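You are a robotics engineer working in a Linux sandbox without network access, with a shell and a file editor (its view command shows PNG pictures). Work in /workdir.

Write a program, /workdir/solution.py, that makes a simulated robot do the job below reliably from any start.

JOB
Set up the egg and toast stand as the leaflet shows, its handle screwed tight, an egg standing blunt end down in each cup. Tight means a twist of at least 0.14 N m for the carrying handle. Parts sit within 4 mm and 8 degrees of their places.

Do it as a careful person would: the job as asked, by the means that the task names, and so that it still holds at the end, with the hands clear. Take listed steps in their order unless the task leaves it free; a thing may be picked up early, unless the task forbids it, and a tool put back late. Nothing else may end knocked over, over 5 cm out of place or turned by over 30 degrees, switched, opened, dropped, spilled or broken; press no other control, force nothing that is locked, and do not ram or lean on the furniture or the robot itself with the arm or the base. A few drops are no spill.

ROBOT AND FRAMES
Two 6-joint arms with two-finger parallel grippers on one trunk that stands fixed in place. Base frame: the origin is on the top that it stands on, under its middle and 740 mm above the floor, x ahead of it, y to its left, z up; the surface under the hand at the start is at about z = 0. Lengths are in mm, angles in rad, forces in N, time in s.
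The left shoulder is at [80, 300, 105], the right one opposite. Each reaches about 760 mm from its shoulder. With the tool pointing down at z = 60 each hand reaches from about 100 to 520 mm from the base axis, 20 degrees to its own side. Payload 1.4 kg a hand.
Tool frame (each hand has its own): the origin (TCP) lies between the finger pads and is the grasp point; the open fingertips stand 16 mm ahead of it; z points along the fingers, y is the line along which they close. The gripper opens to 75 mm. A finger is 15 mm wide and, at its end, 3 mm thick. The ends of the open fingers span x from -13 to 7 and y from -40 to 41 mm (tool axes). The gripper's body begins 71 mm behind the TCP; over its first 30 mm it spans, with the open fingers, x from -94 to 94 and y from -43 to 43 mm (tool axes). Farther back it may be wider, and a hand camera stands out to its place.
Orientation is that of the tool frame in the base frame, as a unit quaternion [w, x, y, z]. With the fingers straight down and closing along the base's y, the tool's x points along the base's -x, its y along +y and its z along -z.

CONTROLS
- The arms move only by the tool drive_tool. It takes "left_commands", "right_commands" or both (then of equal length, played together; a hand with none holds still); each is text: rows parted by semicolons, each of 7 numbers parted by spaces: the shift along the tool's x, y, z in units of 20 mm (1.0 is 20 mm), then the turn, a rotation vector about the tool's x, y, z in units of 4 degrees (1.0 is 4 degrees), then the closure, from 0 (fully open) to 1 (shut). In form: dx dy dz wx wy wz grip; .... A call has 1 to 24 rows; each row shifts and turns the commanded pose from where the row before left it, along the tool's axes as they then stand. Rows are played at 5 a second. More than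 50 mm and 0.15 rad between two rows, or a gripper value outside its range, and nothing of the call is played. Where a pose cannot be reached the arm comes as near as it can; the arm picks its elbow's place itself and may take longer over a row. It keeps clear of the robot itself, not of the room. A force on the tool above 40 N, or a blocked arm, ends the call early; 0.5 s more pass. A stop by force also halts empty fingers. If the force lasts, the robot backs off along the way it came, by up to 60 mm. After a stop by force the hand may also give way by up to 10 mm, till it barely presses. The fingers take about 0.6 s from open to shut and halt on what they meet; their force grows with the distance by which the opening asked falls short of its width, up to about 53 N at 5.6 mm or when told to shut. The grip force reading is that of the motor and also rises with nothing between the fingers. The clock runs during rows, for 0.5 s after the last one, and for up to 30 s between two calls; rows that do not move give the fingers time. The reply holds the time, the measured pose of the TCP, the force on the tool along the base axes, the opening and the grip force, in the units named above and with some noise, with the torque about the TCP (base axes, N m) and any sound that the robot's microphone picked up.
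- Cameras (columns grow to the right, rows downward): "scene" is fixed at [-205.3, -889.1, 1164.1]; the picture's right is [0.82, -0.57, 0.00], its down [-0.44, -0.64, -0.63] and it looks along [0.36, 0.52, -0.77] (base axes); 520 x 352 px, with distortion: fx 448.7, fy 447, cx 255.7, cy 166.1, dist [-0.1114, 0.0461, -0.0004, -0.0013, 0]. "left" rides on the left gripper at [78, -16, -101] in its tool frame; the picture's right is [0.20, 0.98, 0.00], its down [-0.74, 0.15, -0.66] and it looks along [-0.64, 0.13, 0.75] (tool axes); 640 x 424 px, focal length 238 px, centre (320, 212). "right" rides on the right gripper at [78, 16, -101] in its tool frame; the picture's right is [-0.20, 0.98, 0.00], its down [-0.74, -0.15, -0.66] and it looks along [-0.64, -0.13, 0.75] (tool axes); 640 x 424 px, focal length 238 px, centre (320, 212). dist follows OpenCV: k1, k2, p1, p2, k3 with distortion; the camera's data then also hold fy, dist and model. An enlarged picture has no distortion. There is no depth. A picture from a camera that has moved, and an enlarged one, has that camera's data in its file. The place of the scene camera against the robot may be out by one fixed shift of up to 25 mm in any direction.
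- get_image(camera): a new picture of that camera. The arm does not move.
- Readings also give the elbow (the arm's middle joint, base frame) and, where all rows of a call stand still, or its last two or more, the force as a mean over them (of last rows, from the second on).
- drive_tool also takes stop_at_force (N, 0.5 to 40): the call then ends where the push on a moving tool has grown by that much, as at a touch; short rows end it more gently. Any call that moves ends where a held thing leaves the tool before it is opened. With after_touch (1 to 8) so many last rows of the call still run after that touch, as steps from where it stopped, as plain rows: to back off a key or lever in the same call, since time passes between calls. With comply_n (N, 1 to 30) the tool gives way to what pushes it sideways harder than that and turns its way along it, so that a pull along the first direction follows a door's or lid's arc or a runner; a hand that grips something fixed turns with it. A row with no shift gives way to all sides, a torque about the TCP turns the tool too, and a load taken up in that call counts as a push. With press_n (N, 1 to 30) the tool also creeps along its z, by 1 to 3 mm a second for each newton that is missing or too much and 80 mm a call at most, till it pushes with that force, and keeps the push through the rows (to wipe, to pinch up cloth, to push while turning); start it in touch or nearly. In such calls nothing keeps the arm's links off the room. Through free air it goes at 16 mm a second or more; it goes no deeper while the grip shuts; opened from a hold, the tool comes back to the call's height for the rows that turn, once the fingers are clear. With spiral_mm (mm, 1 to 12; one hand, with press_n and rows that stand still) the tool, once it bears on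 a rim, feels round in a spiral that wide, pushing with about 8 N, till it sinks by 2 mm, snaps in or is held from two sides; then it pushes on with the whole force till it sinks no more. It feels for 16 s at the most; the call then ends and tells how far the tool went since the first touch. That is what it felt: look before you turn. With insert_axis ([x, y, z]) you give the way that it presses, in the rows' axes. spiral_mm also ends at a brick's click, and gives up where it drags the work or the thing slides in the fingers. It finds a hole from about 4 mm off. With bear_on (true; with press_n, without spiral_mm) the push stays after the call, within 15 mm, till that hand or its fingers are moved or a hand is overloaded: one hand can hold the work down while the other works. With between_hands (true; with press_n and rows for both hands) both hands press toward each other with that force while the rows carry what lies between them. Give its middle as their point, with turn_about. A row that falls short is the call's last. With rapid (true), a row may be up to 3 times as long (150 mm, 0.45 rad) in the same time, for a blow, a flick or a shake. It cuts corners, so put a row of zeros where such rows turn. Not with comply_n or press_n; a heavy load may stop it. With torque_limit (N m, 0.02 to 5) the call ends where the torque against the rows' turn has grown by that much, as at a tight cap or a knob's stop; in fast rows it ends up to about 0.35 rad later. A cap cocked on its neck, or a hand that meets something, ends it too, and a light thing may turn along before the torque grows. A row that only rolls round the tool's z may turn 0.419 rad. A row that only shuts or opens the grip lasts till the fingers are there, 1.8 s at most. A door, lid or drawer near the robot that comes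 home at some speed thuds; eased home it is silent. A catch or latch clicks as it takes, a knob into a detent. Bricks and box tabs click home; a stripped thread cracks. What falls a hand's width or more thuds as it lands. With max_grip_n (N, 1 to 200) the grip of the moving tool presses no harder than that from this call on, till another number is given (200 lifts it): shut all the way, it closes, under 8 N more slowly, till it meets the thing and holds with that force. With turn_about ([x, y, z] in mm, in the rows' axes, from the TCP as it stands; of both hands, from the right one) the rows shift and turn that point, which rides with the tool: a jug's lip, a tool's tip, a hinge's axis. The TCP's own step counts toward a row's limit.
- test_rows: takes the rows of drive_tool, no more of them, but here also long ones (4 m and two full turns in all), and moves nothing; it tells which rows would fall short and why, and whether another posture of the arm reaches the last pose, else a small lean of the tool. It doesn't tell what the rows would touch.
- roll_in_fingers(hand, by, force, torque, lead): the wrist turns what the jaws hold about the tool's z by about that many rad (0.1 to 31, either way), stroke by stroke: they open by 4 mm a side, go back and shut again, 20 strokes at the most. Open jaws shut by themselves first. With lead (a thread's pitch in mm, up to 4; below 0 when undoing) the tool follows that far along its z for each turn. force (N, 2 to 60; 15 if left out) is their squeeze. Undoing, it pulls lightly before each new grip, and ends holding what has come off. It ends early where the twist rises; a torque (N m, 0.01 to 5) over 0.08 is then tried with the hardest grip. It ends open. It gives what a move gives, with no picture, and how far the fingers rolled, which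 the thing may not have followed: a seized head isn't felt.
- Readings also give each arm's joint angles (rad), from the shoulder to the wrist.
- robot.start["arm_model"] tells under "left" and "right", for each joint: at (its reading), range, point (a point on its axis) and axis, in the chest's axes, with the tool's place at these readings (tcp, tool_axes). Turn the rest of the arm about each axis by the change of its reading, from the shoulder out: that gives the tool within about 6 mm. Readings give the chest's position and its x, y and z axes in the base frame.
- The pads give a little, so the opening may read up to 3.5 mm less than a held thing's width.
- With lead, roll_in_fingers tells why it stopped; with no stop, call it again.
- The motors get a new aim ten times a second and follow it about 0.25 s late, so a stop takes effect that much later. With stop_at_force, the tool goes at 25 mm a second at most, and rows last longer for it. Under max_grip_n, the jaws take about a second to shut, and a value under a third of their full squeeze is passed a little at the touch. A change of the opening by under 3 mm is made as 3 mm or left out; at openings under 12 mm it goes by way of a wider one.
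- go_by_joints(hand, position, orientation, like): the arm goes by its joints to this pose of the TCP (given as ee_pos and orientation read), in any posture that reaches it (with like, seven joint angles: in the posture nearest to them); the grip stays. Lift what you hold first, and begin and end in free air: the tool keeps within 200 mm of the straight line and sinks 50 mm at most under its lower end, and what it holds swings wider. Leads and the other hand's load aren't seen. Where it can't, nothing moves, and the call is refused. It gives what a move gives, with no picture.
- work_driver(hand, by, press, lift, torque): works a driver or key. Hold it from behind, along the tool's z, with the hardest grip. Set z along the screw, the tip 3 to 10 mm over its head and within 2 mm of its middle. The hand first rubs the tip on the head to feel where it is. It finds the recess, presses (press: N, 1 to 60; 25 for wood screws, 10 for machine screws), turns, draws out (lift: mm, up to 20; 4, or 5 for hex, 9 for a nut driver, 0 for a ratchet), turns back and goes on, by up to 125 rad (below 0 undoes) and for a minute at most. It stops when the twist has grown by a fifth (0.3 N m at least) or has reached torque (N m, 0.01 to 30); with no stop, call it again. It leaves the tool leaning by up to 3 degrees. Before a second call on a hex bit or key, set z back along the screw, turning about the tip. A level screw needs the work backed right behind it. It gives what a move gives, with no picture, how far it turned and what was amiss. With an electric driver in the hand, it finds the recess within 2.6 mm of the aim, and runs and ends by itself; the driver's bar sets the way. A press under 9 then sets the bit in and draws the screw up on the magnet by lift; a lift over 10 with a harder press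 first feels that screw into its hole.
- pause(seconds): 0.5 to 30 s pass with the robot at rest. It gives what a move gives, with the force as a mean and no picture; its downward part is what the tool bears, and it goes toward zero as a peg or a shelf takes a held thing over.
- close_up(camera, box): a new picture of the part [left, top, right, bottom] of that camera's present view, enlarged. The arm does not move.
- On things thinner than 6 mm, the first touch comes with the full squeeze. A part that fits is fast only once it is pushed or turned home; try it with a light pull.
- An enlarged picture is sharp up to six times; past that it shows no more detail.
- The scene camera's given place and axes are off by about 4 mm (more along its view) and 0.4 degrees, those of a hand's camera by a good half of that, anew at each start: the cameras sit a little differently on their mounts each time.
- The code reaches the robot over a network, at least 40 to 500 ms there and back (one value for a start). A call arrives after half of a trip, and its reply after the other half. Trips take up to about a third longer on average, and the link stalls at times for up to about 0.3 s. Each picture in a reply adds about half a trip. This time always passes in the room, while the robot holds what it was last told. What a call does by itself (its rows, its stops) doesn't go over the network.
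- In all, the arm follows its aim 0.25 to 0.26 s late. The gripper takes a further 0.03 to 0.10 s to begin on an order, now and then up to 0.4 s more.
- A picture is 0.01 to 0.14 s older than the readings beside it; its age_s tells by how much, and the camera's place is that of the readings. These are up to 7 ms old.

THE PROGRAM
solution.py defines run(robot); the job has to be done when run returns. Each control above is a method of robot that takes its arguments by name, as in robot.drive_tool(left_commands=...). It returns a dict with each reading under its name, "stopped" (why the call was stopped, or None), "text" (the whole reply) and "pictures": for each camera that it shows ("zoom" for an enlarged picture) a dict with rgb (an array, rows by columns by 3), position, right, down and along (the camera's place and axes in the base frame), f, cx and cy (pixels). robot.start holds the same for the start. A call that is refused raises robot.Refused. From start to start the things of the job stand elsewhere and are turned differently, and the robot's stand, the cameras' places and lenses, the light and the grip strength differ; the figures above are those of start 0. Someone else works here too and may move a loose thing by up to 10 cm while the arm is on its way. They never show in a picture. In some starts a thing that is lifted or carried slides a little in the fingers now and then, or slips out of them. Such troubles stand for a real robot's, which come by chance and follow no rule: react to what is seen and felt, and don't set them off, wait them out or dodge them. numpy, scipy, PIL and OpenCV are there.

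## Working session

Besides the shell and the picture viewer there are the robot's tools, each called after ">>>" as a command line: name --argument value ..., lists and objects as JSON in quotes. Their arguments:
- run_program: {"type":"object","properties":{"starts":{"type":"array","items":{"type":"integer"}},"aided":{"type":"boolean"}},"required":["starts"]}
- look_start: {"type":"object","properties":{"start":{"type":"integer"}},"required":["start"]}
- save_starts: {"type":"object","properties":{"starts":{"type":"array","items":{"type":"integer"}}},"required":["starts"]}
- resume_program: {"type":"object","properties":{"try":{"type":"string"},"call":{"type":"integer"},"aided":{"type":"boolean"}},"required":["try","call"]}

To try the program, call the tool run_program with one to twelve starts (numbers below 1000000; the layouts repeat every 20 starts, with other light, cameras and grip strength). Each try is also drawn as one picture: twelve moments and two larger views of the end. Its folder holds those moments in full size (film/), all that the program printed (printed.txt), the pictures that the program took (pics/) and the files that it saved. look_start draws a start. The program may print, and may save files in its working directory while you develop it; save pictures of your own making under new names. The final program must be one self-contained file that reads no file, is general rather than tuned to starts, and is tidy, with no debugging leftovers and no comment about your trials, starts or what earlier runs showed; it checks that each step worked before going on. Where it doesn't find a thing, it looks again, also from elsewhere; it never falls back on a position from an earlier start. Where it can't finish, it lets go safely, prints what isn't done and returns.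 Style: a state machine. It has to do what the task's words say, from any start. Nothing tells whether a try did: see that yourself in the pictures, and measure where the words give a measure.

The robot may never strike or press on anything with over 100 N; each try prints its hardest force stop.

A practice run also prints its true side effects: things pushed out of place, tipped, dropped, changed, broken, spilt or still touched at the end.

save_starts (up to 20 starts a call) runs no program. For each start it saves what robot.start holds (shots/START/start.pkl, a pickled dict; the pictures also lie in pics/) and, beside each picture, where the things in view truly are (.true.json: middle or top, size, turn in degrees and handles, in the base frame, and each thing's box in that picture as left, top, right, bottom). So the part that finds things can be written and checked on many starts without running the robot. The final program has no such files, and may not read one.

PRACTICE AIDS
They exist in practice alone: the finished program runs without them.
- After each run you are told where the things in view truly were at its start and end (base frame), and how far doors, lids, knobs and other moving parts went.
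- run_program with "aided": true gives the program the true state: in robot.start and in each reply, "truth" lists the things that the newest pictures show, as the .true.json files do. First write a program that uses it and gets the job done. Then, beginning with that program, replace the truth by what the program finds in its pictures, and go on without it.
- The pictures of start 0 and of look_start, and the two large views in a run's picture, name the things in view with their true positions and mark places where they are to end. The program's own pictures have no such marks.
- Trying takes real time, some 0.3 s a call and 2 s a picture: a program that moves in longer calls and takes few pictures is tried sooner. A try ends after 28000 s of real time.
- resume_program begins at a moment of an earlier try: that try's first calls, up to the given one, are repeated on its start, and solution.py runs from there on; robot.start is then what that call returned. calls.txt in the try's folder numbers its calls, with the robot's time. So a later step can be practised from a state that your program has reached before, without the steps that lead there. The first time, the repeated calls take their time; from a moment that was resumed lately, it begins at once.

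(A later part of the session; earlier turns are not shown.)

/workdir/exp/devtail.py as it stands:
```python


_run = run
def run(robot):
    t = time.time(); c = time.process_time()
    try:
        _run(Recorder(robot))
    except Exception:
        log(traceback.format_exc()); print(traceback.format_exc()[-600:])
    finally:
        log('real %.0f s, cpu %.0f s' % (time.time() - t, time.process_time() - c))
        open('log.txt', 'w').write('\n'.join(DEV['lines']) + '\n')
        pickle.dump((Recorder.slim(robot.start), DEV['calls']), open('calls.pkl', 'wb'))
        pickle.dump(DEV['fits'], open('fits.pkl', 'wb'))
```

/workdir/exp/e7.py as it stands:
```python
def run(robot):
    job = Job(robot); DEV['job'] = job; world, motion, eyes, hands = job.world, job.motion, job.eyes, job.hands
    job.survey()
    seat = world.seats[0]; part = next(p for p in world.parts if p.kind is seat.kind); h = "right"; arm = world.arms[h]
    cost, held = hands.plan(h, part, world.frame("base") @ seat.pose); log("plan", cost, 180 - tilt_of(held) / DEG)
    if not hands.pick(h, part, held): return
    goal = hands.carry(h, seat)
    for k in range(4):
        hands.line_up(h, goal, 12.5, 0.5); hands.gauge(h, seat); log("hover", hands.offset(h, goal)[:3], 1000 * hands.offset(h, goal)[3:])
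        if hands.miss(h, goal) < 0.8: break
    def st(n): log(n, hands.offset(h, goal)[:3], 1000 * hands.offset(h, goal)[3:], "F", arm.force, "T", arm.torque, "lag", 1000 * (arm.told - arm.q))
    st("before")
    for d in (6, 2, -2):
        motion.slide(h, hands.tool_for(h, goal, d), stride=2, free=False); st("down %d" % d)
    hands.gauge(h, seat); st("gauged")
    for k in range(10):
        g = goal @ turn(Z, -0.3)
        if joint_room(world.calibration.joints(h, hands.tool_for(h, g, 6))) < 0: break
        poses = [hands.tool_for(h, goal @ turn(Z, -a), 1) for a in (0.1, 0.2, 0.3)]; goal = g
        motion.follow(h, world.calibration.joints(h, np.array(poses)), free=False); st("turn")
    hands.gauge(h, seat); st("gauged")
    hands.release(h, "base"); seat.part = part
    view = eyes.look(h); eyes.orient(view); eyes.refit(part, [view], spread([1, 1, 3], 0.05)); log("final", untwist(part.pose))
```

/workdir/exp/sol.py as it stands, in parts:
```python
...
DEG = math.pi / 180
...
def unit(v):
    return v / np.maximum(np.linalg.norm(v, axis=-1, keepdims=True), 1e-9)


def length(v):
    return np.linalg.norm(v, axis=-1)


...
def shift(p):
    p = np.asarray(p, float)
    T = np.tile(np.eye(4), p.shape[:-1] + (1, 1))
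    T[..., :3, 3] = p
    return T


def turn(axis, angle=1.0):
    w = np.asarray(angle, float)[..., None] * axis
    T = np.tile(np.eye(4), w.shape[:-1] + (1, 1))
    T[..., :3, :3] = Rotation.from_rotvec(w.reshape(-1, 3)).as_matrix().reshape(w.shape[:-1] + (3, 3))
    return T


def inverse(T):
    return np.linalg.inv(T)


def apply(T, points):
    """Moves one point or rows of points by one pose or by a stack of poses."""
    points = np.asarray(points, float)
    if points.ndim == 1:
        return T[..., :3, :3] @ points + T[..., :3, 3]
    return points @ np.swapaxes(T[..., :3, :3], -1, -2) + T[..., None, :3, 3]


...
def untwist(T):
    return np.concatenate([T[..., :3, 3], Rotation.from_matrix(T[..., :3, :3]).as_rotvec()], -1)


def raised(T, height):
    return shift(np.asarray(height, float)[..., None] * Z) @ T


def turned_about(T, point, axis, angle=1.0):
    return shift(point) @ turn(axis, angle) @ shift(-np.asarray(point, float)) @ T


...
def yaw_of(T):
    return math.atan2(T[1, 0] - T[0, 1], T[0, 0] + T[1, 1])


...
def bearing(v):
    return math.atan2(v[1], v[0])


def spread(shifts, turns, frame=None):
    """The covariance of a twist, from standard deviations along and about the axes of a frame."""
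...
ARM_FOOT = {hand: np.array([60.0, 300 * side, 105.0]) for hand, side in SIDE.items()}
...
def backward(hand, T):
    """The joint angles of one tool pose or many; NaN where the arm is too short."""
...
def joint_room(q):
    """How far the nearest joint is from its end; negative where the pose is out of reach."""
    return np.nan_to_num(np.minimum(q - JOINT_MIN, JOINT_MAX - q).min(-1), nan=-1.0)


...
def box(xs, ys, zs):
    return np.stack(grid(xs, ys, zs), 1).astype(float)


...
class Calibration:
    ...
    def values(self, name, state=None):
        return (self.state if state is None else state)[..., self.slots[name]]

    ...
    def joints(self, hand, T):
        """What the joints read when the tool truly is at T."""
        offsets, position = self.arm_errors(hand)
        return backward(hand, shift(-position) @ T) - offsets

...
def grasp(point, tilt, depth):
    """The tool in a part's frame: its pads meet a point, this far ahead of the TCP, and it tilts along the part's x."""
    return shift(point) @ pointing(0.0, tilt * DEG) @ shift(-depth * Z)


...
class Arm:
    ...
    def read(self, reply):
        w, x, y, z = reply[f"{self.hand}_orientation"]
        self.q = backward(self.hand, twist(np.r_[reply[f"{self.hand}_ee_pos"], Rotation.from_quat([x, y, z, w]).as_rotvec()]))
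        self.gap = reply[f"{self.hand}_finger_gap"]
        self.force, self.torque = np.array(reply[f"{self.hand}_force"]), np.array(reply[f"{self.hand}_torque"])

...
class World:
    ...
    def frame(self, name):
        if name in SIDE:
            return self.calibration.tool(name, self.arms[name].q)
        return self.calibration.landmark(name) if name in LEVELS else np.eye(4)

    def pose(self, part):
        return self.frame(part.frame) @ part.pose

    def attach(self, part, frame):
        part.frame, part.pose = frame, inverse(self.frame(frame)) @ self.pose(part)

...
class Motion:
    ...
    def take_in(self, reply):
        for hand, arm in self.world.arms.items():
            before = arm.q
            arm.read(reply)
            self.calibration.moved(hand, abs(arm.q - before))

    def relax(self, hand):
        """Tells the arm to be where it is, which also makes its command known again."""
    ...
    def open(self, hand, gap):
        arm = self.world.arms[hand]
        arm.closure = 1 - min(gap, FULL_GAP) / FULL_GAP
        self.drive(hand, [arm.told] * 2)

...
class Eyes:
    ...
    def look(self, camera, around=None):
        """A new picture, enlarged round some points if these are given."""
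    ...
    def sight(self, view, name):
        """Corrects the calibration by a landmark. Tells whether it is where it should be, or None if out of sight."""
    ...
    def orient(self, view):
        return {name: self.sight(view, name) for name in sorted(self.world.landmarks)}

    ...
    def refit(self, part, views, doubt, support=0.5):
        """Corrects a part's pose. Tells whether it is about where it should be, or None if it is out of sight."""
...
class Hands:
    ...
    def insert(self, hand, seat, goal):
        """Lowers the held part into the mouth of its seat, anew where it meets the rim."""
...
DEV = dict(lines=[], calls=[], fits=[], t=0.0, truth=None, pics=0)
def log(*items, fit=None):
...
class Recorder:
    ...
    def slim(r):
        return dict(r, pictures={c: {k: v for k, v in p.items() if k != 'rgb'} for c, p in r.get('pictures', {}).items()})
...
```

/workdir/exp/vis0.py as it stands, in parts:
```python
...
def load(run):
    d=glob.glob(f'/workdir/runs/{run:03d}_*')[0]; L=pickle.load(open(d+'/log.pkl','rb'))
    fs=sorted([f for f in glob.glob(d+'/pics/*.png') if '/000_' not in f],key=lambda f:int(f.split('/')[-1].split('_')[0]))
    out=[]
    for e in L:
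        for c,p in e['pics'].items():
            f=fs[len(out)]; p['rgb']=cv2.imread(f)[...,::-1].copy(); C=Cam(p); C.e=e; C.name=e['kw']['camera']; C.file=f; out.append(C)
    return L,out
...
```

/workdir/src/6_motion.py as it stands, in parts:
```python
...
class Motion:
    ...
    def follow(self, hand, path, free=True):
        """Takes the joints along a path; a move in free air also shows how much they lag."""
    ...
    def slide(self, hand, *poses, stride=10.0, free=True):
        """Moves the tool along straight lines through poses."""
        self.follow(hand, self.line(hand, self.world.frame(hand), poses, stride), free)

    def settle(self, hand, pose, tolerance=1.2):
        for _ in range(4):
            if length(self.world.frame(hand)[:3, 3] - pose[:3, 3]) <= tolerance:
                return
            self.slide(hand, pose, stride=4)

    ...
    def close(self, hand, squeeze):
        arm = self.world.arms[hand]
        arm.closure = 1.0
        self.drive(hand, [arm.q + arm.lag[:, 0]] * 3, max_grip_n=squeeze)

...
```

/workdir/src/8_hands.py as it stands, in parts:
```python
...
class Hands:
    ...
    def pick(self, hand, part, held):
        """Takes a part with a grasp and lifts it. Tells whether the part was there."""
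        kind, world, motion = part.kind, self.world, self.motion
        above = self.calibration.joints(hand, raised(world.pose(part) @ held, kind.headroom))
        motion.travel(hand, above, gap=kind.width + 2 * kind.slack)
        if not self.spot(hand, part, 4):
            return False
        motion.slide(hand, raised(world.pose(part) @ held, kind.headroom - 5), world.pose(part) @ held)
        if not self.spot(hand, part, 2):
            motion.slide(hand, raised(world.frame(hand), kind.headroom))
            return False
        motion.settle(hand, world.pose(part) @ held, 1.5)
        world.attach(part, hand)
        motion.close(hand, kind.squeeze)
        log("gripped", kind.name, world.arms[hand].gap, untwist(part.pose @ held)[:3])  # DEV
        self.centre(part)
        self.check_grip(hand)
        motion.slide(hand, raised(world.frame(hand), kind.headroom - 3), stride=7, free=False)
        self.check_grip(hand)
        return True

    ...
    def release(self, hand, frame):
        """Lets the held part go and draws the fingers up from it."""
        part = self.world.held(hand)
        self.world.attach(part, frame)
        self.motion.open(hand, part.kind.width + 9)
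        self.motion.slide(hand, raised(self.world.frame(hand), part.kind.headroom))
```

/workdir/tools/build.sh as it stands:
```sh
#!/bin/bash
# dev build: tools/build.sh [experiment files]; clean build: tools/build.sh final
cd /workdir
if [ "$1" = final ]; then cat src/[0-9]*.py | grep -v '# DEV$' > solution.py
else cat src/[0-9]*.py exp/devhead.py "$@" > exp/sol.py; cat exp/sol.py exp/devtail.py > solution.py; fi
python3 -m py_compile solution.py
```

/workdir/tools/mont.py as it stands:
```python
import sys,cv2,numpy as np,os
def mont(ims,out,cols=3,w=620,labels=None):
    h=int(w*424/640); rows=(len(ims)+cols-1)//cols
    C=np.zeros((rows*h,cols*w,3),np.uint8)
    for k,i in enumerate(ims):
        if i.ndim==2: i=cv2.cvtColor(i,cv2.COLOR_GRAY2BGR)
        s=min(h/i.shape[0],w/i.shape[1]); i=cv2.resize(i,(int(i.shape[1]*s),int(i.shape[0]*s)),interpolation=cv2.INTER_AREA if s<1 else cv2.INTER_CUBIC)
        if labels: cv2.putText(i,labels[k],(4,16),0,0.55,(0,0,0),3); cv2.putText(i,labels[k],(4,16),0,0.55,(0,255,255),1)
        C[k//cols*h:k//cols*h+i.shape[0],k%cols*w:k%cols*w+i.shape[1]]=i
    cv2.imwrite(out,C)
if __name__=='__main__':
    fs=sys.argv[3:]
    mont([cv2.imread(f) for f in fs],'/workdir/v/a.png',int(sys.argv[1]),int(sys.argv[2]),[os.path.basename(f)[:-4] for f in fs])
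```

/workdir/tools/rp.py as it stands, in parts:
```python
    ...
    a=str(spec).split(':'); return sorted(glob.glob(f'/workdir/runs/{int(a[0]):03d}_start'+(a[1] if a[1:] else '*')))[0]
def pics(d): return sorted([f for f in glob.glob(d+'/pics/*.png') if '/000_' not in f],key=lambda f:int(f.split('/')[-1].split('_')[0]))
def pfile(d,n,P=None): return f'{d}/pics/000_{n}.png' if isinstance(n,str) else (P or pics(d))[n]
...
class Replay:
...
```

```bash
cd /workdir && grep -v candidate runs/011_start11/log.txt | sed -n '/missing/,/Traceback/p' | cut -c1-220; echo; grep -v candidate runs/011_start0/log.txt | sed -n '/missing/,/Traceback/p' | grep -v sight | cut -c1-220; grep -h face runs/011*/log.txt
```

```text
17 43s missing [0, 0, 0, 0]
17 43s plan 1.37 15.00
19 48s sight base right [1.22 1.01 -0.75] [1.96 -1.85 1.23] 1.00 53 #28
19 48s sight rack right [0.79 2.00 2.59] [7.3 -0.7 -6.3] 0.97 79 #29
19 48s refit handle table [0.06 -1.73 0.51] [7.2 0.5 -0.1] [0.86] [125] sd [0.24 0.18 0.47] #30
21 50s sight base right [1.81 -0.71 -0.39] [0.7 -1.9 -3.7] 1.00 50 #31
21 50s sight rack right [-0.19 -1.23 2.34] [8.8 -0.4 -3.9] 0.90 72 #32
21 50s refit handle table [-0.09 -0.50 0.43] [-0.24 -2.63 0.31] [0.86] [137] sd [0.21 0.17 0.29] #33
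22 52s gripped handle 26.90 [0.22 -0.30 -1.05]
25 56s sight base right [0.29 -1.78 0.46] [-1.3 1.4 -5.6] 0.99 273 #34
26 56s sight base scene [-1.53 1.61 2.48] [-1.10 0.77 0.60] 0.99 286 #35
26 56s refit handle right [0.96 0.06 0.55] [-3.6 -4.1 -4.5] [0.89 0.84] [105, 99] sd [0.08 0.05 0.09] #36
27 59s   lined [0.8 -2.2 12.1] [-2.16 0.58 -1.33]
28 60s   lined [1.1 -0.6 14.4] [-0.9 -3.8 0.0]
29 61s   lined [0.3 0.3 13.2] [3.6 2.7 1.1]
30 61s sight base right [-0.15 0.82 0.16] [0.78 1.42 0.37] 1.00 261 #37
31 61s sight base scene [-0.40 0.62 0.90] [-0.34 0.82 -0.03] 0.98 300 #38
31 61s refit handle right [-0.02 -0.10 0.05] [-1.7 2.0 -4.8] [0.87 0.83] [105, 99] sd [0.07 0.05 0.08] #39
31 61s hover [0.7 -0.5 12.9] [0.7 2.6 -3.8]
32 63s   lined [0.8 -0.3 14.2] [1.20 0.83 -2.50]
33 65s   lined [-0.2 -0.5 11.7] [-1.6 3.7 -0.5]
34 65s sight base right [-0.18 -0.01 0.13] [-0.69 0.24 0.88] 1.00 258 #40
35 65s sight base scene [-0.23 0.38 0.54] [-0.18 0.56 -0.12] 0.98 296 #41
35 65s refit handle right [-0.03 0.06 0.09] [1.0 0.7 -3.9] [0.89 0.79] [105, 98] sd [0.07 0.05 0.08] #42
35 65s hover [-0.4 -0.3 11.5] [-0.2 3.2 -3.8]
35 65s before [-0.4 -0.3 11.5] [-0.2 3.2 -3.8] F [2.10 0.10 0.40] T [-0.02 0.02 0.01] lag [1.1 -16.1 11.8 -12.2 1.6 2.2]
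36 67s down 6 [0.4 0.1 5.4] [2.2 1.3 -3.1] F [3.6 1.6 1.2] T [-0.05 0.09 -0.04] lag [3.9 -18.4 11.9 -9.6 2.7 -8.8]
37 68s down 2 [0.8 0.7 4.0] [4.8 -2.0 -0.9] F [2.3 1.9 4.3] T [-0.42 0.17 -0.05] lag [2.7 -9.2 19.8 -16.1 2.1 -3.9]
38 69s down -2 [1.1 0.9 4.0] [4.7 -4.7 -1.2] F [1.0 0.4 8.7] T [-0.23 0.14 -0.03] lag [0.9 5.0 34.4 -30.0 -0.5 -1.4]
39 69s sight base right [0.26 -0.05 -0.10] [-0.47 0.17 0.71] 0.99 256 #43
40 69s sight base scene [-0.24 0.33 0.25] [-0.32 0.22 -0.13] 0.99 307 #44
40 69s refit handle right [-0.54 -0.77 0.11] [-6.8 5.4 -4.5] [0.90 0.86] [106, 99] sd [0.07 0.05 0.08] #45
40 69s gauged [0.1 0.1 4.1] [-1.3 1.1 -6.1] F [1.0 0.4 8.7] T [-0.23 0.14 -0.03] lag [0.8 5.8 33.7 -29.7 0.0 -1.5]
41 71s turn [0.8 0.1 4.4] [0.5 -1.9 21.2] F [0.8 0.6 5.8] T [-0.23 0.20 0.13] lag [1.5 2.5 12.7 -11.8 4.1 23.1]
42 72s turn [1.5 0.8 4.5] [8.7 -7.2 20.7] F [-0.3 0.5 3.8] T [-0.50 0.23 0.05] lag [-0.7 11.4 4.6 -3.2 -1.9 21.6]
43 73s turn [2.1 0.8 4.2] [6.5 -4.9 17.4] F [-4.0 -0.8 1.4] T [-0.33 -0.02 0.04] lag [1.4 8.4 6.6 -5.1 -2.7 21.8]
44 75s turn [2.0 1.0 4.2] [9.4 -6.1 19.3] F [-0.1 -0.6 4.2] T [-0.22 -0.04 0.09] lag [-1.3 10.3 4.8 -5.0 -8.1 19.9]
45 76s turn [2.1 1.1 4.1] [6.1 0.8 17.3] F [-2.20 0.00 2.10] T [-0.37 0.21 0.12] lag [-3.1 12.5 2.2 -3.9 -3.5 23.4]
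46 77s turn [2.1 0.4 4.1] [5.0 -2.3 19.3] F [-2.80 -1.70 1.70] T [-0.21 0.01 0.08] lag [-0.6 9.5 5.0 -9.5 -18.0 19.5]
47 77s sight base right [-1.69 -1.20 0.41] [-0.9 7.3 -2.7] 0.96 314 #46
48 77s sight base scene [-0.16 0.23 0.21] [-0.27 0.09 -0.09] 0.99 317 #47
48 77s refit handle right [0.22 -1.19 0.59] [-8.3 -5.3 0.5] [0.85 0.88] [106, 100] sd [0.05 0.07 0.08] #48
48 77s gauged [-0.1 0.1 4.0] [0.4 -0.8 22.7] F [-2.80 -1.70 1.70] T [-0.21 0.01 0.08] lag [1.1 10.3 4.0 -6.4 -17.1 22.2]
49 79s Traceback (most recent call last):

9 18s missing [0, 0, 0, 0]
9 18s plan 1.90 20.00
11 28s refit handle table [-0.78 -2.11 0.88] [7.2 4.4 -0.0] [0.85] [125] sd [0.25 0.22 0.46] #23
13 30s refit handle table [0.27 0.36 -0.56] [2.6 -4.0 0.3] [0.87] [141] sd [0.23 0.20 0.27] #25
18 36s gripped handle 27.00 [-1.11 1.10 -2.54]
22 40s refit handle right [-0.70 0.29 -0.38] [2.6 5.1 -1.0] [0.88 0.73] [107, 96] sd [0.07 0.09 0.13] #28
23 42s   lined [-0.7 -1.3 11.3] [-7.6 7.6 -1.4]
24 44s   lined [-1.5 -0.0 10.6] [1.4 3.7 1.8]
25 46s   lined [0.4 -0.2 11.1] [-3.2 0.8 -1.3]
27 46s refit handle right [0.18 0.06 -0.13] [-1.5 0.5 -4.2] [0.83 0.83] [107, 95] sd [0.07 0.09 0.11] #31
27 46s hover [0.4 0.3 11.1] [-3.7 1.8 -3.0]
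27 46s before [0.4 0.3 11.1] [-3.7 1.8 -3.0] F [0.20 1.00 0.00] T [-0.03 0.02 0.00] lag [-0.9 -4.9 9.1 -13.4 5.3 2.9]
28 48s down 6 [0.0 -0.5 5.5] [0.8 -0.8 -4.0] F [2.40 1.60 0.20] T [-0.04 0.04 -0.04] lag [-2.4 -14.4 4.5 -10.4 -12.8 -11.7]
29 49s down 2 [-0.8 0.7 4.0] [4.5 3.6 -0.5] F [-0.3 -1.9 5.5] T [0.22 0.07 0.01] lag [4.9 7.7 16.3 -21.7 -2.4 -9.8]
30 50s down -2 [-0.1 0.1 3.9] [3.4 -1.8 -1.4] F [2.6 -1.3 7.7] T [0.25 0.44 0.04] lag [4.8 7.6 26.9 -32.8 6.0 -6.9]
32 50s refit handle right [0.14 -0.29 -0.15] [-5.1 1.1 0.7] [0.87 0.87] [107, 95] sd [0.07 0.09 0.11] #34
32 50s gauged [0.1 0.3 4.0] [0.29 0.97 -0.85] F [2.6 -1.3 7.7] T [0.25 0.44 0.04] lag [5.0 5.8 29.4 -33.9 8.7 -6.5]
33 52s turn [0.8 0.6 4.0] [6.5 -5.0 1.1] F [-1.7 -3.3 2.0] T [0.23 0.21 0.09] lag [4.2 13.9 -3.8 5.6 4.6 7.2]
34 53s turn [0.6 0.8 4.0] [6.9 -2.0 10.8] F [-1.6 -0.5 3.9] T [-0.02 0.04 0.10] lag [5.5 13.4 -3.5 6.8 8.5 17.8]
35 54s turn [0.3 1.4 3.9] [10.0 -2.8 17.1] F [0.50 -0.90 1.40] T [-0.20 0.32 0.12] lag [3.2 16.4 -7.7 13.2 5.7 23.1]
36 56s turn [-0.0 1.3 3.5] [9.5 -4.9 12.6] F [-0.30 -0.20 1.80] T [-0.26 0.53 0.10] lag [-1.0 13.3 -5.4 10.0 -1.8 15.1]
37 57s turn [0.1 1.2 3.3] [7.9 -4.0 13.8] F [-2.60 -1.40 -0.10] T [-0.21 0.02 0.11] lag [-1.1 10.4 -2.7 7.6 -2.8 17.0]
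38 58s turn [0.3 1.4 3.2] [5.6 -1.2 17.4] F [2.50 0.20 2.60] T [-0.37 0.84 0.08] lag [-3.8 10.5 -2.8 8.2 -18.1 23.7]
40 58s refit handle right [-0.25 -1.54 0.26] [-13.4 2.8 -0.4] [0.83 0.89] [108, 93] sd [0.07 0.05 0.06] #37
40 58s gauged [-0.1 -0.0 4.1] [-3.1 -0.1 24.8] F [2.50 0.20 2.60] T [-0.37 0.84 0.08] lag [-3.2 9.7 -1.2 7.9 -19.0 28.2]
41 60s Traceback (most recent call last):
3 7s face 0.97 31 0.17 30
3 7s face 0.67 30 0.06 31
```

```bash
cd /workdir && cat > /tmp/t3.py <<'EOF'
import sys; sys.path[:0]=['/workdir/tools']
from tw import *
a=np.arange(-180,180,3)*DEG
for d in (190,210,240,270,300,330,350,380,420,450):
    out=[]
    for t in (-5,0,5,10,15,20,25,30):
        T=shift(ARM_FOOT['right']*[1,1,0]+[d,0,28])@turn(Z,a)@grasp(98*Z,t,5)
        ok=joint_room(backward('right',T))>0.05
        out.append(int(ok.sum()*3))
    print(d,out)
EOF
python3 /tmp/t3.py; python3 - <<'EOF'
import pickle
s,c=pickle.load(open('/workdir/runs/011_start11/calls.pkl','rb'))
print(c[41][2]['text'][:900]); print([k for k in c[41][2]])
EOF
```

```text
190 [261, 255, 243, 237, 213, 201, 183, 177]
210 [261, 255, 243, 237, 225, 207, 195, 183]
240 [255, 249, 243, 237, 225, 213, 201, 189]
270 [255, 249, 243, 237, 225, 213, 201, 189]
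300 [249, 243, 243, 237, 231, 213, 201, 189]
330 [162, 243, 237, 231, 219, 201, 195, 189]
350 [132, 243, 237, 231, 207, 195, 189, 183]
380 [96, 120, 237, 207, 189, 183, 177, 177]
420 [42, 12, 0, 135, 153, 159, 159, 165]
450 [6, 0, 0, 0, 111, 135, 147, 147]
time: 72.0
left_ee_pos: [280.9, 302.2, 281.7]
left_orientation: [0.283, -0.001, 0.959, 0.004]
left_force: [0.8, -1.1, 1.2]
left_torque: [0.0, 0.02, 0.02]
left_finger_gap: 75.0
left_grasp_force: 0.0
left_joint angles: [-0.005, -0.356, 0.0, 1.506, 1.415, 1.578, -0.003]
left_elbow: [-12.0, 299.9, 351.8]
right_ee_pos: [302.8, -226.8, 127.2]
right_orientation: [0.109, 0.138, 0.984, -0.039]
right_force: [-0.3, 0.5, 3.8]
right_torque: [-0.5, 0.23, 0.05]
right_finger_gap: 26.9
right_grasp_force: 57.2
right_joint angles: [0.305, -0.084, 0.0, 1.88, 1.18, 1.733, 0.571]
right_elbow: [58.2, -301.1, 367.9]
right joints allow a turn about the tool's z of: [1.396, -2.793]
chest position: [0.1, 0.2, 104.8]
chest axes: [[1.0, 0.0, 0.0001], [0.0, 1.0, -0.0001], [-0.0001, 0.0001, 1.0]]
['stopped', 'text', 'time', 'left_ee_pos', 'left_orientation', 'left_force', 'left_torque', 'left_finger_gap', 'left_grasp_force', 'left_joint angles', 'left_elbow', 'right_ee_pos', 'right_orientation', 'right_force', 'right_torque', 'right_finger_gap', 'right_grasp_force', 'right_joint angles', 'right_elbow', "right joints allow a turn about the tool's z of", 'chest position', 'chest axes', 'truth', 'pictures']
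```

```bash
cd /workdir && python3 - <<'EOF'
p='src/6_motion.py'; s=open(p).read()
s=s.replace('''    def settle(self''','''    def rise(self, hand, height, stride=10.0, free=True):
        """Takes the TCP straight up; the tool tilts outward where the wrist is at its end."""
        start = self.world.frame(hand)
        goal = raised(start, height)
        across = unit(np.cross(goal[:3, 3] - ARM_FOOT[hand], Z))
        goals = turned_about(goal, goal[:3, 3], across, np.arange(0, 0.8, 0.01))
        able = joint_room(self.calibration.joints(hand, goals)) > min(0.02, joint_room(self.world.arms[hand].q) - 0.01)
        self.slide(hand, goals[able.argmax()], stride=stride, free=free)

    def settle(self''')
open(p,'w').write(s)
p='src/8_hands.py'; s=open(p).read()
s=s.replace("motion.slide(hand, raised(world.frame(hand), kind.headroom))","motion.rise(hand, kind.headroom)")
s=s.replace("motion.slide(hand, raised(world.frame(hand), kind.headroom - 3), stride=7, free=False)","motion.rise(hand, kind.headroom, stride=7, free=False)")
s=s.replace("self.motion.slide(hand, raised(self.world.frame(hand), part.kind.headroom))","self.motion.rise(hand, part.kind.headroom)")
open(p,'w').write(s)
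p='exp/e7.py'; s=open(p).read()
s=s[:s.index('    for k in range(10):')]+'''    held = grasp(98 * Z, 5, 5)
    for stroke in range(9):
        world.attach(part, "base"); part.pose = shift([0, 0, part.pose[2, 3]])
        motion.open(h, 44)
        B = world.pose(part); ahead = bearing(B[:3, 3] - ARM_FOOT[h]) - yaw_of(B)
        angles = ahead + np.arange(1.6, -1.61, -0.1)
        tools = B @ turn(Z, angles) @ held; tools = tools[joint_room(world.calibration.joints(h, tools)) > 0.06]
        now = np.argmin([length(untwist(inverse(world.frame(h)) @ T)[3:]) for T in tools])
        motion.follow(h, world.calibration.joints(h, tools[now::-1]))
        view = eyes.look(h); eyes.sight(view, "base"); v2 = eyes.look("scene", apply(B, box((-60, 60), (-60, 60), (0, 110)))); eyes.sight(v2, "base")
        eyes.refit(part, [view, v2], spread([0.5, 0.5, 2], 0.02)); log("stand", untwist(part.pose)[:3], world.calibration.values("base") * [1, 1, 1 / DEG])
        move = shift((world.pose(part) - B)[:3, 3]); tools = move @ tools
        motion.settle(h, tools[0], 1.5); motion.close(h, 200)
        for seg in np.array_split(tools[1:], 5):
            motion.follow(h, world.calibration.joints(h, raised(seg, -2.0)), free=False)
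            log("turn", untwist(inverse(seg[-1]) @ world.frame(h)) * [1, 1, 1, 1e3, 1e3, 1e3], "F", arm.force, "T", arm.torque, "lag", 1000 * (arm.told - arm.q)[5])
            if arm.torque[2] > 0.7: break
    motion.open(h, 44); motion.rise(h, 45)
    view = eyes.look(h); eyes.orient(view); eyes.refit(part, [view], spread([1, 1, 3], 0.05)); log("final", untwist(part.pose))
'''
open(p,'w').write(s)
EOF
tools/build.sh exp/e7.py
```

```text
(no output)
```

>>> run_program --starts '[11]' --aided true

```text
start 11: the program ran to its end; ended at 258 s after 153 calls; force stops 0; side effects: none; picture: runs/012_start11/film.png
truly, at the start (base frame, mm): cruet base middle [303.0, -223.0, 17.0], turned -3.0 degrees; toast hoop middle [348.0, 171.0, 47.0], turned -90.0 degrees; egg cup middle [198.0, -428.0, 25.0], turned -90.0 degrees; boiled egg middle [388.0, -432.0, 31.0], turned -90.0 degrees; egg spoon middle [175.0, 165.0, 57.0], turned -90.0 degrees; toast hoop middle [348.0, 126.0, 47.0], turned -90.0 degrees; egg cup middle [198.0, -511.0, 25.0], turned -90.0 degrees; boiled egg middle [310.0, -432.0, 31.0], turned -90.0 degrees; egg spoon middle [175.0, 105.0, 57.0], turned -90.0 degrees; toast hoop middle [349.0, 81.0, 47.0], turned -90.0 degrees; egg cup middle [189.0, -628.0, 25.0], turned 130.0 degrees; boiled egg middle [388.0, -512.0, 31.0], turned -90.0 degrees; egg spoon middle [176.0, 45.0, 57.0], turned -90.0 degrees; toast hoop middle [349.0, 36.0, 47.0], turned -90.0 degrees; egg cup middle [282.0, -599.0, 25.0], turned -90.0 degrees; boiled egg middle [310.0, -512.0, 31.0], turned -90.0 degrees
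truly, at the end (base frame, mm): cruet base middle [303.0, -223.0, 17.0], turned -3.0 degrees; toast hoop middle [348.0, 171.0, 47.0], turned -90.0 degrees; egg cup middle [198.0, -428.0, 25.0], turned -90.0 degrees; boiled egg middle [388.0, -432.0, 31.0], turned -90.0 degrees; egg spoon middle [175.0, 165.0, 57.0], turned -90.0 degrees; toast hoop middle [348.0, 126.0, 47.0], turned -90.0 degrees; boiled egg middle [310.0, -432.0, 31.0], turned -90.0 degrees; egg spoon middle [175.0, 105.0, 57.0], turned -90.0 degrees; toast hoop middle [349.0, 81.0, 47.0], turned -90.0 degrees; egg cup middle [189.0, -628.0, 25.0], turned 130.0 degrees; boiled egg middle [388.0, -512.0, 31.0], turned -90.0 degrees; egg spoon middle [176.0, 45.0, 57.0], turned -90.0 degrees; toast hoop middle [349.0, 36.0, 47.0], turned -90.0 degrees; boiled egg middle [310.0, -512.0, 31.0], turned -90.0 degrees; egg spoon middle [176.0, -15.0, 57.0], turned -90.0 degrees; salt pot middle [354.0, -601.0, 33.0], turned 119.0 degrees
```

```bash
cd /workdir && grep -E "stand|turn|final|gauged|!|real|Error" runs/012_start11/log.txt | sed -E 's/ +/ /g' | cut -c1-130
```

```text
49 78s gauged [0.1 0.1 4.1] [-1.64 -0.26 -0.55] F [2.8 0.4 6.9] T [-0.02 0.28 0.07] lag [4.8 -5.4 29.0 -26.6 0.4 11.4]
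53 85s stand [0.2 -0.1 4.3] [304.3 -222.3 -3.5]
56 89s turn [0.3 -0.5 0.4 6.7 4.7 -10.2] F [-1.00 -1.60 -0.20] T [0.20 0.23 0.09] lag 15.36
57 91s turn [0.1 -1.0 0.5 7.6 -2.5 -12.9] F [2.5 0.6 3.6] T [0.03 0.43 0.08] lag 18.59
58 93s turn [-0.2 -0.7 0.7 6.1 -4.9 -12.8] F [0.70 0.30 -0.50] T [0.01 -0.01 0.06] lag 17.44
59 95s turn [-0.4 -0.8 0.7 6.2 -9.7 -11.8] F [1.90 -0.30 -0.70] T [0.01 -0.06 0.13] lag 15.19
60 97s turn [-0.5 -0.7 0.9 3.1 -12.4 -9.6] F [1.30 -1.10 0.20] T [0.09 -0.01 0.10] lag 11.87
65 106s stand [0.1 -0.1 3.8] [304.2 -222.2 -3.5]
67 109s turn [0.1 -0.5 -0.4 3.4 1.8 -22.0] F [0.70 -0.10 2.50] T [0.17 0.86 0.03] lag 27.21
68 111s turn [-0.4 -0.9 -0.3 3.1 -8.8 -8.3] F [-2.90 -0.10 -0.80] T [-0.17 0.09 0.05] lag 16.33
69 113s turn [-0.4 -0.8 0.3 4.0 -9.9 -11.9] F [2.7 1.1 3.4] T [0.08 0.00 0.11] lag 17.02
70 115s turn [-0.9 -0.8 0.4 2.6 -9.6 -9.0] F [3.7 1.1 3.6] T [0.07 0.13 0.08] lag 14.75
71 117s turn [-1.3 -0.5 0.7 0.7 -10.0 -9.9] F [3.2 1.2 2.9] T [-0.05 0.02 0.10] lag 16.09
76 126s stand [0.1 0.0 3.1] [304.1 -222.1 -3.5]
80 131s turn [-0.9 -0.4 0.5 11.3 -6.4 -19.2] F [-2.00 -2.20 -0.80] T [0.26 0.32 0.09] lag 17.01
81 133s turn [-1.2 -0.9 0.6 5.9 -13.2 -16.0] F [1.20 0.20 1.50] T [-0.04 0.11 0.11] lag 16.13
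82 135s turn [-1.3 -1.0 0.8 1.5 -14.7 -15.2] F [3.4 2.9 2.8] T [-0.15 0.04 0.02] lag 16.73
83 136s turn [-1.8 -1.0 1.1 0.4 -14.0 -12.7] F [3.5 2.2 -0.2] T [-0.23 0.15 0.04] lag 14.77
84 138s turn [-2.3 -0.7 1.6 -2.4 -16.1 -10.7] F [4.6 1.4 2.6] T [0.03 0.27 0.10] lag 12.33
89 147s stand [0.06 0.03 2.48] [304.1 -222.1 -3.5]
92 152s turn [1.5 -0.4 -0.2 1.5 5.1 -18.1] F [-2.30 -1.40 0.80] T [0.01 0.11 0.08] lag 19.60
93 154s turn [0.8 -1.0 -0.0 7.0 0.2 -15.4] F [0.3 -0.7 4.8] T [0.22 0.42 0.03] lag 14.83
94 155s turn [0.6 -1.3 -0.1 4.5 -4.1 -16.8] F [2.7 1.6 3.9] T [0.08 -0.02 0.11] lag 16.64
95 157s turn [-0.2 -1.0 0.5 2.1 -5.4 -14.3] F [4.9 -0.1 2.4] T [0.07 0.31 0.04] lag 14.26
96 159s turn [-0.8 -0.5 0.8 -1.2 -9.0 -14.8] F [3.7 2.0 3.1] T [-0.27 0.24 0.07] lag 14.44
101 168s stand [0.13 0.11 1.97] [304.0 -222.1 -3.5]
104 172s turn [0.0 -1.1 1.4 0.6 3.4 -20.8] F [-0.30 -0.40 0.40] T [0.05 0.60 0.08] lag 22.53
105 174s turn [-0.9 -0.7 1.6 1.5 -2.1 -17.1] F [-0.70 -2.20 0.00] T [0.41 0.45 0.06] lag 18.30
106 176s turn [-0.8 -1.2 2.1 -1.3 -2.7 -14.6] F [1.20 0.10 0.60] T [0.09 0.06 0.08] lag 20.26
107 178s turn [-0.4 -0.3 2.2 3.3 -11.1 -18.5] F [4.2 -0.6 2.0] T [0.44 0.05 0.07] lag 15.37
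108 180s turn [-1.6 -0.4 2.1 0.7 -9.0 -17.5] F [3.2 1.1 0.9] T [0.04 0.19 0.12] lag 20.78
113 189s stand [0.04 0.10 1.24] [303.9 -222.0 -3.5]
116 194s turn [-0.6 -0.6 -0.8 8.1 -1.2 -17.9] F [0.6 0.9 3.4] T [0.02 0.43 0.12] lag 19.57
117 196s turn [-1.2 -1.3 -0.5 7.5 -10.7 -15.0] F [-0.5 0.7 3.2] T [0.02 0.39 0.06] lag 19.07
118 197s turn [-1.6 -0.8 -0.4 9.6 -13.2 -12.3] F [2.8 1.2 3.4] T [0.23 -0.07 0.07] lag 13.45
119 199s turn [-1.7 -0.8 -0.1 1.9 -20.9 -9.0] F [4.8 1.1 3.0] T [0.04 0.19 0.07] lag 10.71
120 201s turn [-2.1 -0.2 0.1 -6.4 -17.9 -9.4] F [4.5 2.4 5.1] T [-0.32 0.54 0.03] lag 12.60
125 210s stand [0.11 -0.05 0.59] [303.9 -222.0 -3.5]
127 214s turn [-0.3 -1.1 0.1 5.2 3.6 -20.4] F [0.50 0.20 2.40] T [0.09 0.74 0.06] lag 21.80
128 216s turn [-1.0 -1.1 0.1 4.4 -5.7 -19.2] F [-2.40 0.50 0.40] T [-0.02 0.15 0.09] lag 22.01
129 217s turn [-1.0 -1.0 0.6 5.9 -9.4 -14.1] F [2.10 1.40 1.20] T [-0.10 0.04 0.06] lag 16.52
130 219s turn [-1.7 -0.6 0.6 2.8 -13.2 -11.5] F [2.30 1.80 0.20] T [-0.04 -0.12 0.09] lag 14.35
131 221s turn [-1.9 -0.4 0.9 -2.8 -16.3 -13.8] F [3.9 0.2 2.6] T [-0.12 0.21 0.08] lag 15.80
136 230s stand [0.07 0.14 0.41] [303.9 -222.0 -3.5]
138 234s turn [0.3 -0.8 0.1 4.8 4.0 -22.9] F [0.10 -0.30 1.60] T [-0.03 0.65 0.06] lag 21.67
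139 236s turn [-0.3 -0.9 0.4 6.2 -4.9 -19.0] F [0.80 0.40 2.70] T [-0.04 0.34 0.08] lag 17.61
140 237s turn [-0.3 -1.0 0.4 6.2 -7.0 -14.0] F [2.90 0.60 2.30] T [-0.07 0.04 0.07] lag 12.65
141 239s turn [-1.3 -0.9 1.0 0.8 -12.6 -27.8] F [4.2 1.5 3.2] T [-0.14 0.25 0.20] lag 26.66
142 241s turn [-0.9 -1.0 1.2 -11.4 -18.8 -91.0] F [2.90 2.30 1.20] T [-0.17 0.05 0.74] lag 85.14
147 250s stand [-0.01 0.12 -0.42] [303.8 -222.0 -3.5]
149 254s turn [-2.2 -1.1 0.1 -1.1 -2.7 -65.5] F [-2.00 -0.70 0.90] T [0.04 0.37 0.41] lag 58.81
150 256s turn [-6.3 -0.9 0.6 -5.3 -26.8 -126.2] F [1.1 -0.2 3.7] T [0.07 0.24 0.91] lag 113.77
153 258s final [0.36 0.22 -1.81 0.00 0.00 -0.00]
153 258s real 382 s, cpu 26 s
```

```bash
cd /workdir && python3 - <<'EOF'
import pickle
s,c=pickle.load(open('/workdir/runs/012_start11/calls.pkl','rb'))
for i in range(135,153):
    n,k,r=c[i]; print(i+1,n,r['time'],r.get('right_finger_gap'),r.get('right_grasp_force'),r.get('right_torque'),r.get('right_joint angles',[0])[-1],len(k.get('right_commands','').split(';')),[ (t['centre'],t['yaw']) for t in r.get('truth') or [] if 'handle' in t['name'] or 'base' in t['name']])
for i in range(len(c)):
    n,k,r=c[i]
    x=[(t['centre'][2],t['yaw']) for t in r.get('truth') or [] if 'handle' in t['name']]
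    if x and r['pictures']: print(i+1,x,end=' ')
EOF
python3 tools/fits.py 12 3 600 c135 c146 c153 c136 c147
```

```text
Traceback (most recent call last):
  File "<stdin>", line 4, in <module>
KeyError: 'time'
```

View /workdir/v/a.png

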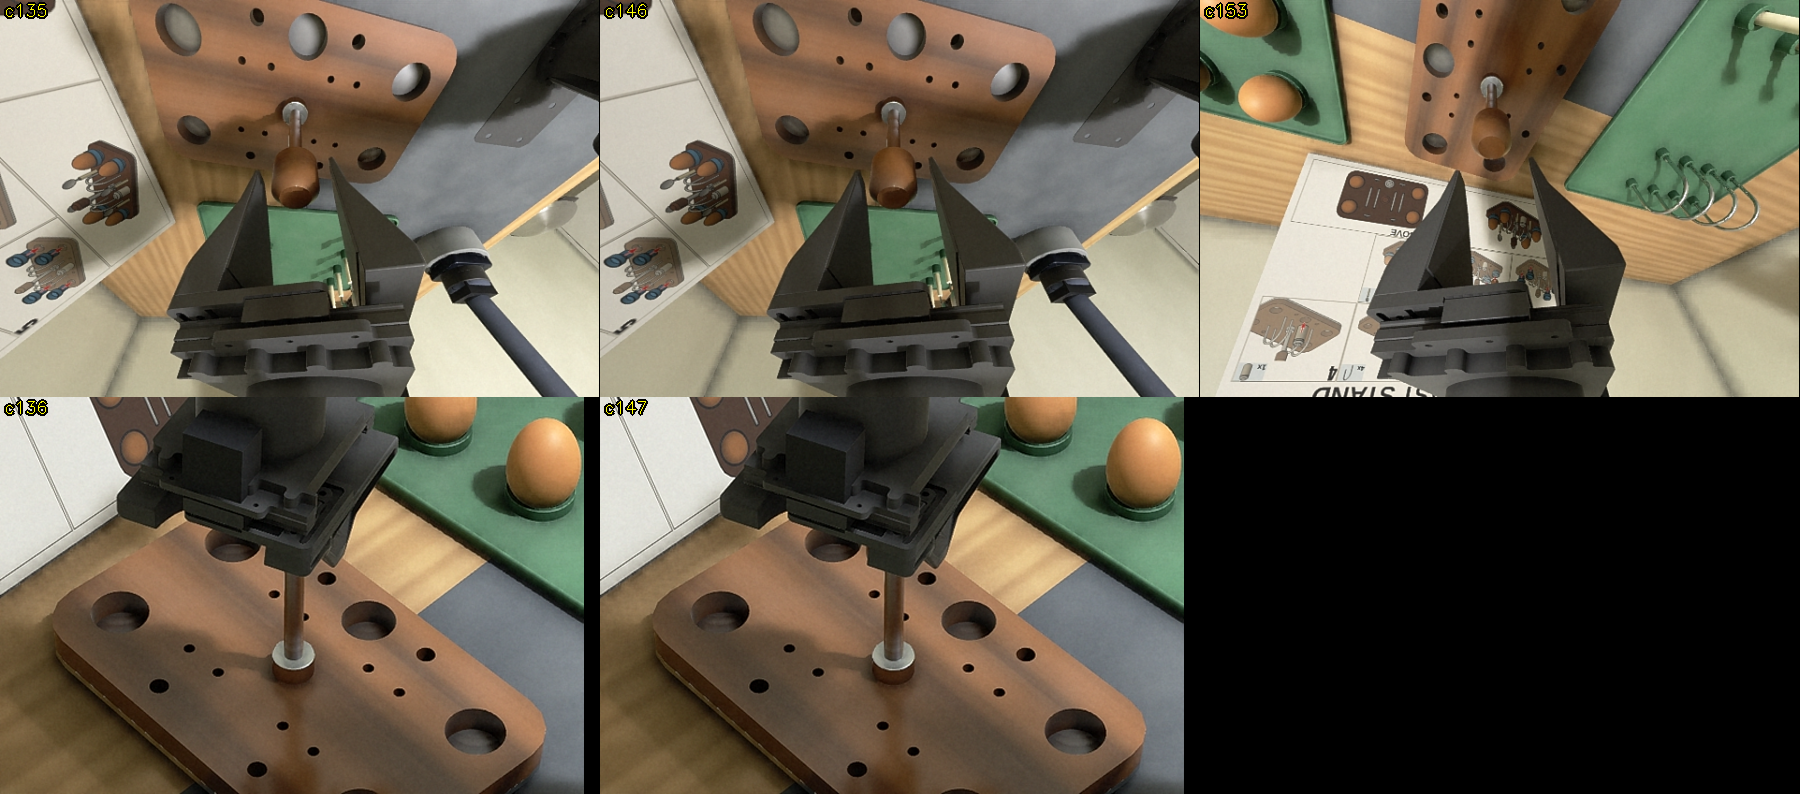

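```bash
cd /workdir && python3 - <<'EOF'
import pickle
s,c=pickle.load(open('/workdir/runs/012_start11/calls.pkl','rb'))
for i in range(136,153):
    n,k,r=c[i]; print(i+1,n,r.get('time'),r.get('right_finger_gap'),r.get('right_grasp_force'),r.get('right_torque'),r.get('right_joint angles',[0])[-1],len(k.get('right_commands','').split(';')))
for i in range(len(c)):
    n,k,r=c[i]
    x=[(t['foot_top_z'],t['yaw']) for t in r.get('truth') or [] if 'handle' in t['name']]
    if x and r['pictures']: print(i+1,x,end=' ')
print([t for n,k,r in c[100:] for t in r.get('truth') or [] if 'handle' in t['name']][-1:])
EOF
tail -5 runs/012_start11/printed.txt
```

```text
137 drive_tool 231.5 26.8 56.8 [0.01, -0.12, -0.03] -1.578 3
138 drive_tool 233.5 26.9 56.8 [-0.03, 0.65, 0.06] -0.922 7
139 drive_tool 235.5 26.9 56.7 [-0.04, 0.34, 0.08] -0.281 7
140 drive_tool 237.3 26.9 57.8 [-0.07, 0.04, 0.07] 0.267 6
141 drive_tool 239.0 26.8 57.7 [-0.14, 0.25, 0.2] 0.805 6
142 drive_tool 240.8 26.7 57.1 [-0.17, 0.05, 0.74] 1.325 6
143 drive_tool 241.9 43.7 0.1 [-0.05, -0.07, 0.05] 1.391 2
144 drive_tool 245.9 43.7 0.0 [-0.03, 0.04, -0.04] -0.087 17
145 drive_tool 249.7 43.7 0.0 [0.0, -0.05, -0.03] -1.576 16
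146 get_image None None None None 0 1
147 close_up None None None None 0 1
148 drive_tool 251.7 26.6 57.1 [0.03, 0.11, 0.04] -1.581 3
149 drive_tool 253.7 26.7 57.1 [0.04, 0.37, 0.41] -0.96 7
150 drive_tool 255.6 26.8 57.0 [0.07, 0.24, 0.91] -0.377 7
151 drive_tool 256.8 43.8 0.0 [0.04, -0.01, 0.07] -0.281 2
152 drive_tool 258.3 43.8 0.1 [0.01, -0.05, -0.01] -0.284 5
153 get_image None None None None 0 1
[]
```

```bash
cd /workdir && cat > exp/devtail.py <<'EOF'


_run = run
def run(robot):
    t = time.time(); c = time.process_time()
    if 'RESUME' in globals():
        import sys; sys.path.insert(0, '/workdir/tools')
        import rp
        class Hybrid:
            def __init__(s, real): s.old, s.real = rp.Replay(*RESUME), real; s.start, s.Refused = s.old.start, real.Refused; s.old.Refused = real.Refused
            def __getattr__(s, name): return getattr(s.old if s.old.i < s.old.upto else s.real, name)
        robot = Hybrid(robot)
    try:
        _run(Recorder(robot))
    except BaseException:
        log(traceback.format_exc()); print(traceback.format_exc()[-200:])
    finally:
        log('real %.0f s, cpu %.0f s' % (time.time() - t, time.process_time() - c))
        open('log.txt', 'w').write('\n'.join(DEV['lines']) + '\n')
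        pickle.dump((Recorder.slim(robot.start), DEV['calls']), open('calls.pkl', 'wb'))
        pickle.dump(DEV['fits'], open('fits.pkl', 'wb'))
        if 'RESUME' in globals(): pickle.dump(robot.old.P[:robot.old.k], open('before.pkl', 'wb'))
EOF
python3 - <<'EOF'
p='tools/rp.py'; s=open(p).read()
s=s.replace("def pics(d): return sorted(","def pics(d): return (pickle.load(open(d+'/before.pkl','rb')) if os.path.exists(d+'/before.pkl') else [])+sorted(")
open(p,'w').write(s)
s=open('exp/e7.py').read()
s=s.replace('''            if arm.torque[2] > 0.7: break
''','''            if len(DEV['calls']) == 140:
                T = raised(seg[-1], -2.0); c = world.frame("base")[:3, 3]; a = 0
                def go(d):
                    nonlocal a
                    a += d; motion.follow(h, world.calibration.joints(h, turned_about(T, c, Z, -a)[None]), free=False)
                    log("step", a, arm.q[5], arm.torque[2], arm.force[2])
                for k in range(14):
                    go(0.1)
                    if arm.torque[2] > 0.5: break
                for k in range(3):
                    motion.take_in(robot.pause(seconds=1.5)); log("step pause", arm.q[5], arm.torque[2])
                for k in range(10): go(-0.1)
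                for k in range(14):
                    go(0.1)
                    if arm.torque[2] > 0.5: break
                motion.relax(h); log("step relaxed", arm.q[5], arm.torque[2])
                T = world.frame(h)
                for dz in (5, 10, 15, 20, 25, 30):
                    motion.slide(h, raised(T, dz), stride=5, free=False); log("step lift", (world.frame(h) - T)[:3, 3], arm.force, arm.torque)
                eyes.look("scene", apply(B, box((-160, 160), (-160, 160), (0, 110))))
                motion.slide(h, T, stride=5, free=False); motion.open(h, 44)
                eyes.look("scene", apply(B, box((-160, 160), (-160, 160), (0, 110))))
                return
''')+"RESUME = ('12', 140)\n"
open('exp/e8.py','w').write(s)
EOF
tools/build.sh exp/e8.py
```

```text
(no output)
```

>>> resume_program --try "runs/012_start11" --call 140 --aided true

```text
start 11: the program ran to its end; ended at 292 s after 45 calls; force stops 0; side effects: none; picture: runs/013_start11/film.png
truly, at the start (base frame, mm): cruet base middle [303.0, -223.0, 17.0], turned -3.0 degrees; toast hoop middle [348.0, 171.0, 47.0], turned -90.0 degrees; egg cup middle [198.0, -428.0, 25.0], turned -90.0 degrees; boiled egg middle [388.0, -432.0, 31.0], turned -90.0 degrees; egg spoon middle [175.0, 165.0, 57.0], turned -90.0 degrees; toast hoop middle [348.0, 126.0, 47.0], turned -90.0 degrees; egg cup middle [198.0, -511.0, 25.0], turned -90.0 degrees; boiled egg middle [310.0, -432.0, 31.0], turned -90.0 degrees; egg spoon middle [175.0, 105.0, 57.0], turned -90.0 degrees; toast hoop middle [349.0, 81.0, 47.0], turned -90.0 degrees; egg cup middle [189.0, -628.0, 25.0], turned 130.0 degrees; boiled egg middle [388.0, -512.0, 31.0], turned -90.0 degrees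; egg spoon middle [176.0, 45.0, 57.0], turned -90.0 degrees; toast hoop middle [349.0, 36.0, 47.0], turned -90.0 degrees; egg cup middle [282.0, -599.0, 25.0], turned -90.0 degrees; boiled egg middle [310.0, -512.0, 31.0], turned -90.0 degrees
truly, at the end (base frame, mm): cruet base middle [297.0, -233.0, 17.0], turned -3.0 degrees; toast hoop middle [348.0, 171.0, 47.0], turned -90.0 degrees; egg cup middle [198.0, -428.0, 25.0], turned -90.0 degrees; boiled egg middle [388.0, -432.0, 31.0], turned -90.0 degrees; egg spoon middle [175.0, 165.0, 57.0], turned -90.0 degrees; toast hoop middle [348.0, 126.0, 47.0], turned -90.0 degrees; egg cup middle [198.0, -511.0, 25.0], turned -90.0 degrees; boiled egg middle [310.0, -432.0, 31.0], turned -90.0 degrees; egg spoon middle [175.0, 105.0, 57.0], turned -90.0 degrees; toast hoop middle [349.0, 81.0, 47.0], turned -90.0 degrees; boiled egg middle [388.0, -512.0, 31.0], turned -90.0 degrees; egg spoon middle [176.0, 45.0, 57.0], turned -90.0 degrees; toast hoop middle [349.0, 36.0, 47.0], turned -90.0 degrees; egg cup middle [282.0, -599.0, 25.0], turned -90.0 degrees; boiled egg middle [310.0, -512.0, 31.0], turned -90.0 degrees; egg spoon middle [176.0, -15.0, 57.0], turned -90.0 degrees
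```

```bash
cd /workdir && grep -E "step|!|real|Error" runs/013_start11/log.txt | sed -E 's/ +/ /g; s/^[0-9]+ [0-9]+s step//' | tr '\n' ';' | cut -c1-2500; python3 tools/fits.py 13 2 700 p-2 p-1
```

```text
 0.10 0.35 0.08 5.50; 0.20 0.44 0.06 -0.10; 0.30 0.53 0.09 1.70; 0.40 0.63 0.14 1.70; 0.50 0.71 0.19 2.50; 0.60 0.80 0.22 2.00; 0.70 0.89 0.25 2.30; 0.80 0.99 0.34 3.00; 0.90 1.06 0.45 2.00; 1.00 1.14 0.57 1.20; pause 1.15 0.47; pause 1.15 0.43; pause 1.16 0.45; 0.90 1.13 -0.32 -0.10; 0.80 1.03 -0.33 -0.10; 0.70 0.95 -0.28 -0.30; 0.60 0.85 -0.22 0.60; 0.50 0.75 -0.13 3.30; 0.40 0.65 -0.07 0.00; 0.30 0.55 -0.02 2.90; 0.20 0.46 -0.09 -0.20; 0.10 0.37 -0.08 1.00; 0.00 0.28 -0.07 0.90; 0.10 0.35 0.06 3.00; 0.20 0.44 0.07 3.20; 0.30 0.53 0.07 -0.30; 0.40 0.63 0.10 2.40; 0.50 0.72 0.11 2.00; 0.60 0.81 0.15 -0.30; 0.70 0.89 0.23 2.70; 0.80 0.99 0.24 1.90; 0.90 1.07 0.23 2.60; 1.00 1.16 0.41 0.00; 1.10 1.24 0.52 2.60; relaxed 1.24 -0.07; lift [-0.91 0.12 0.50] [-4.9 0.8 -6.1] [-0.10 -0.16 -0.03]; lift [-1.31 -0.10 0.78] [-4.2 0.6 -12.2] [0.01 -0.14 0.07]; lift [-0.82 -0.30 0.75] [-5.5 -0.6 -14.3] [0.24 -0.36 0.04]; lift [0.15 0.11 2.46] [-1.3 0.7 -16.8] [0.23 -0.21 0.05]; lift [-0.2 -1.1 3.1] [-2.4 1.1 -17.6] [0.22 -0.16 0.07]; lift [-3.4 -4.5 6.8] [-2.4 0.0 -20.0] [0.09 -0.01 0.04];185 292s real 103 s, cpu 14 s;
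```

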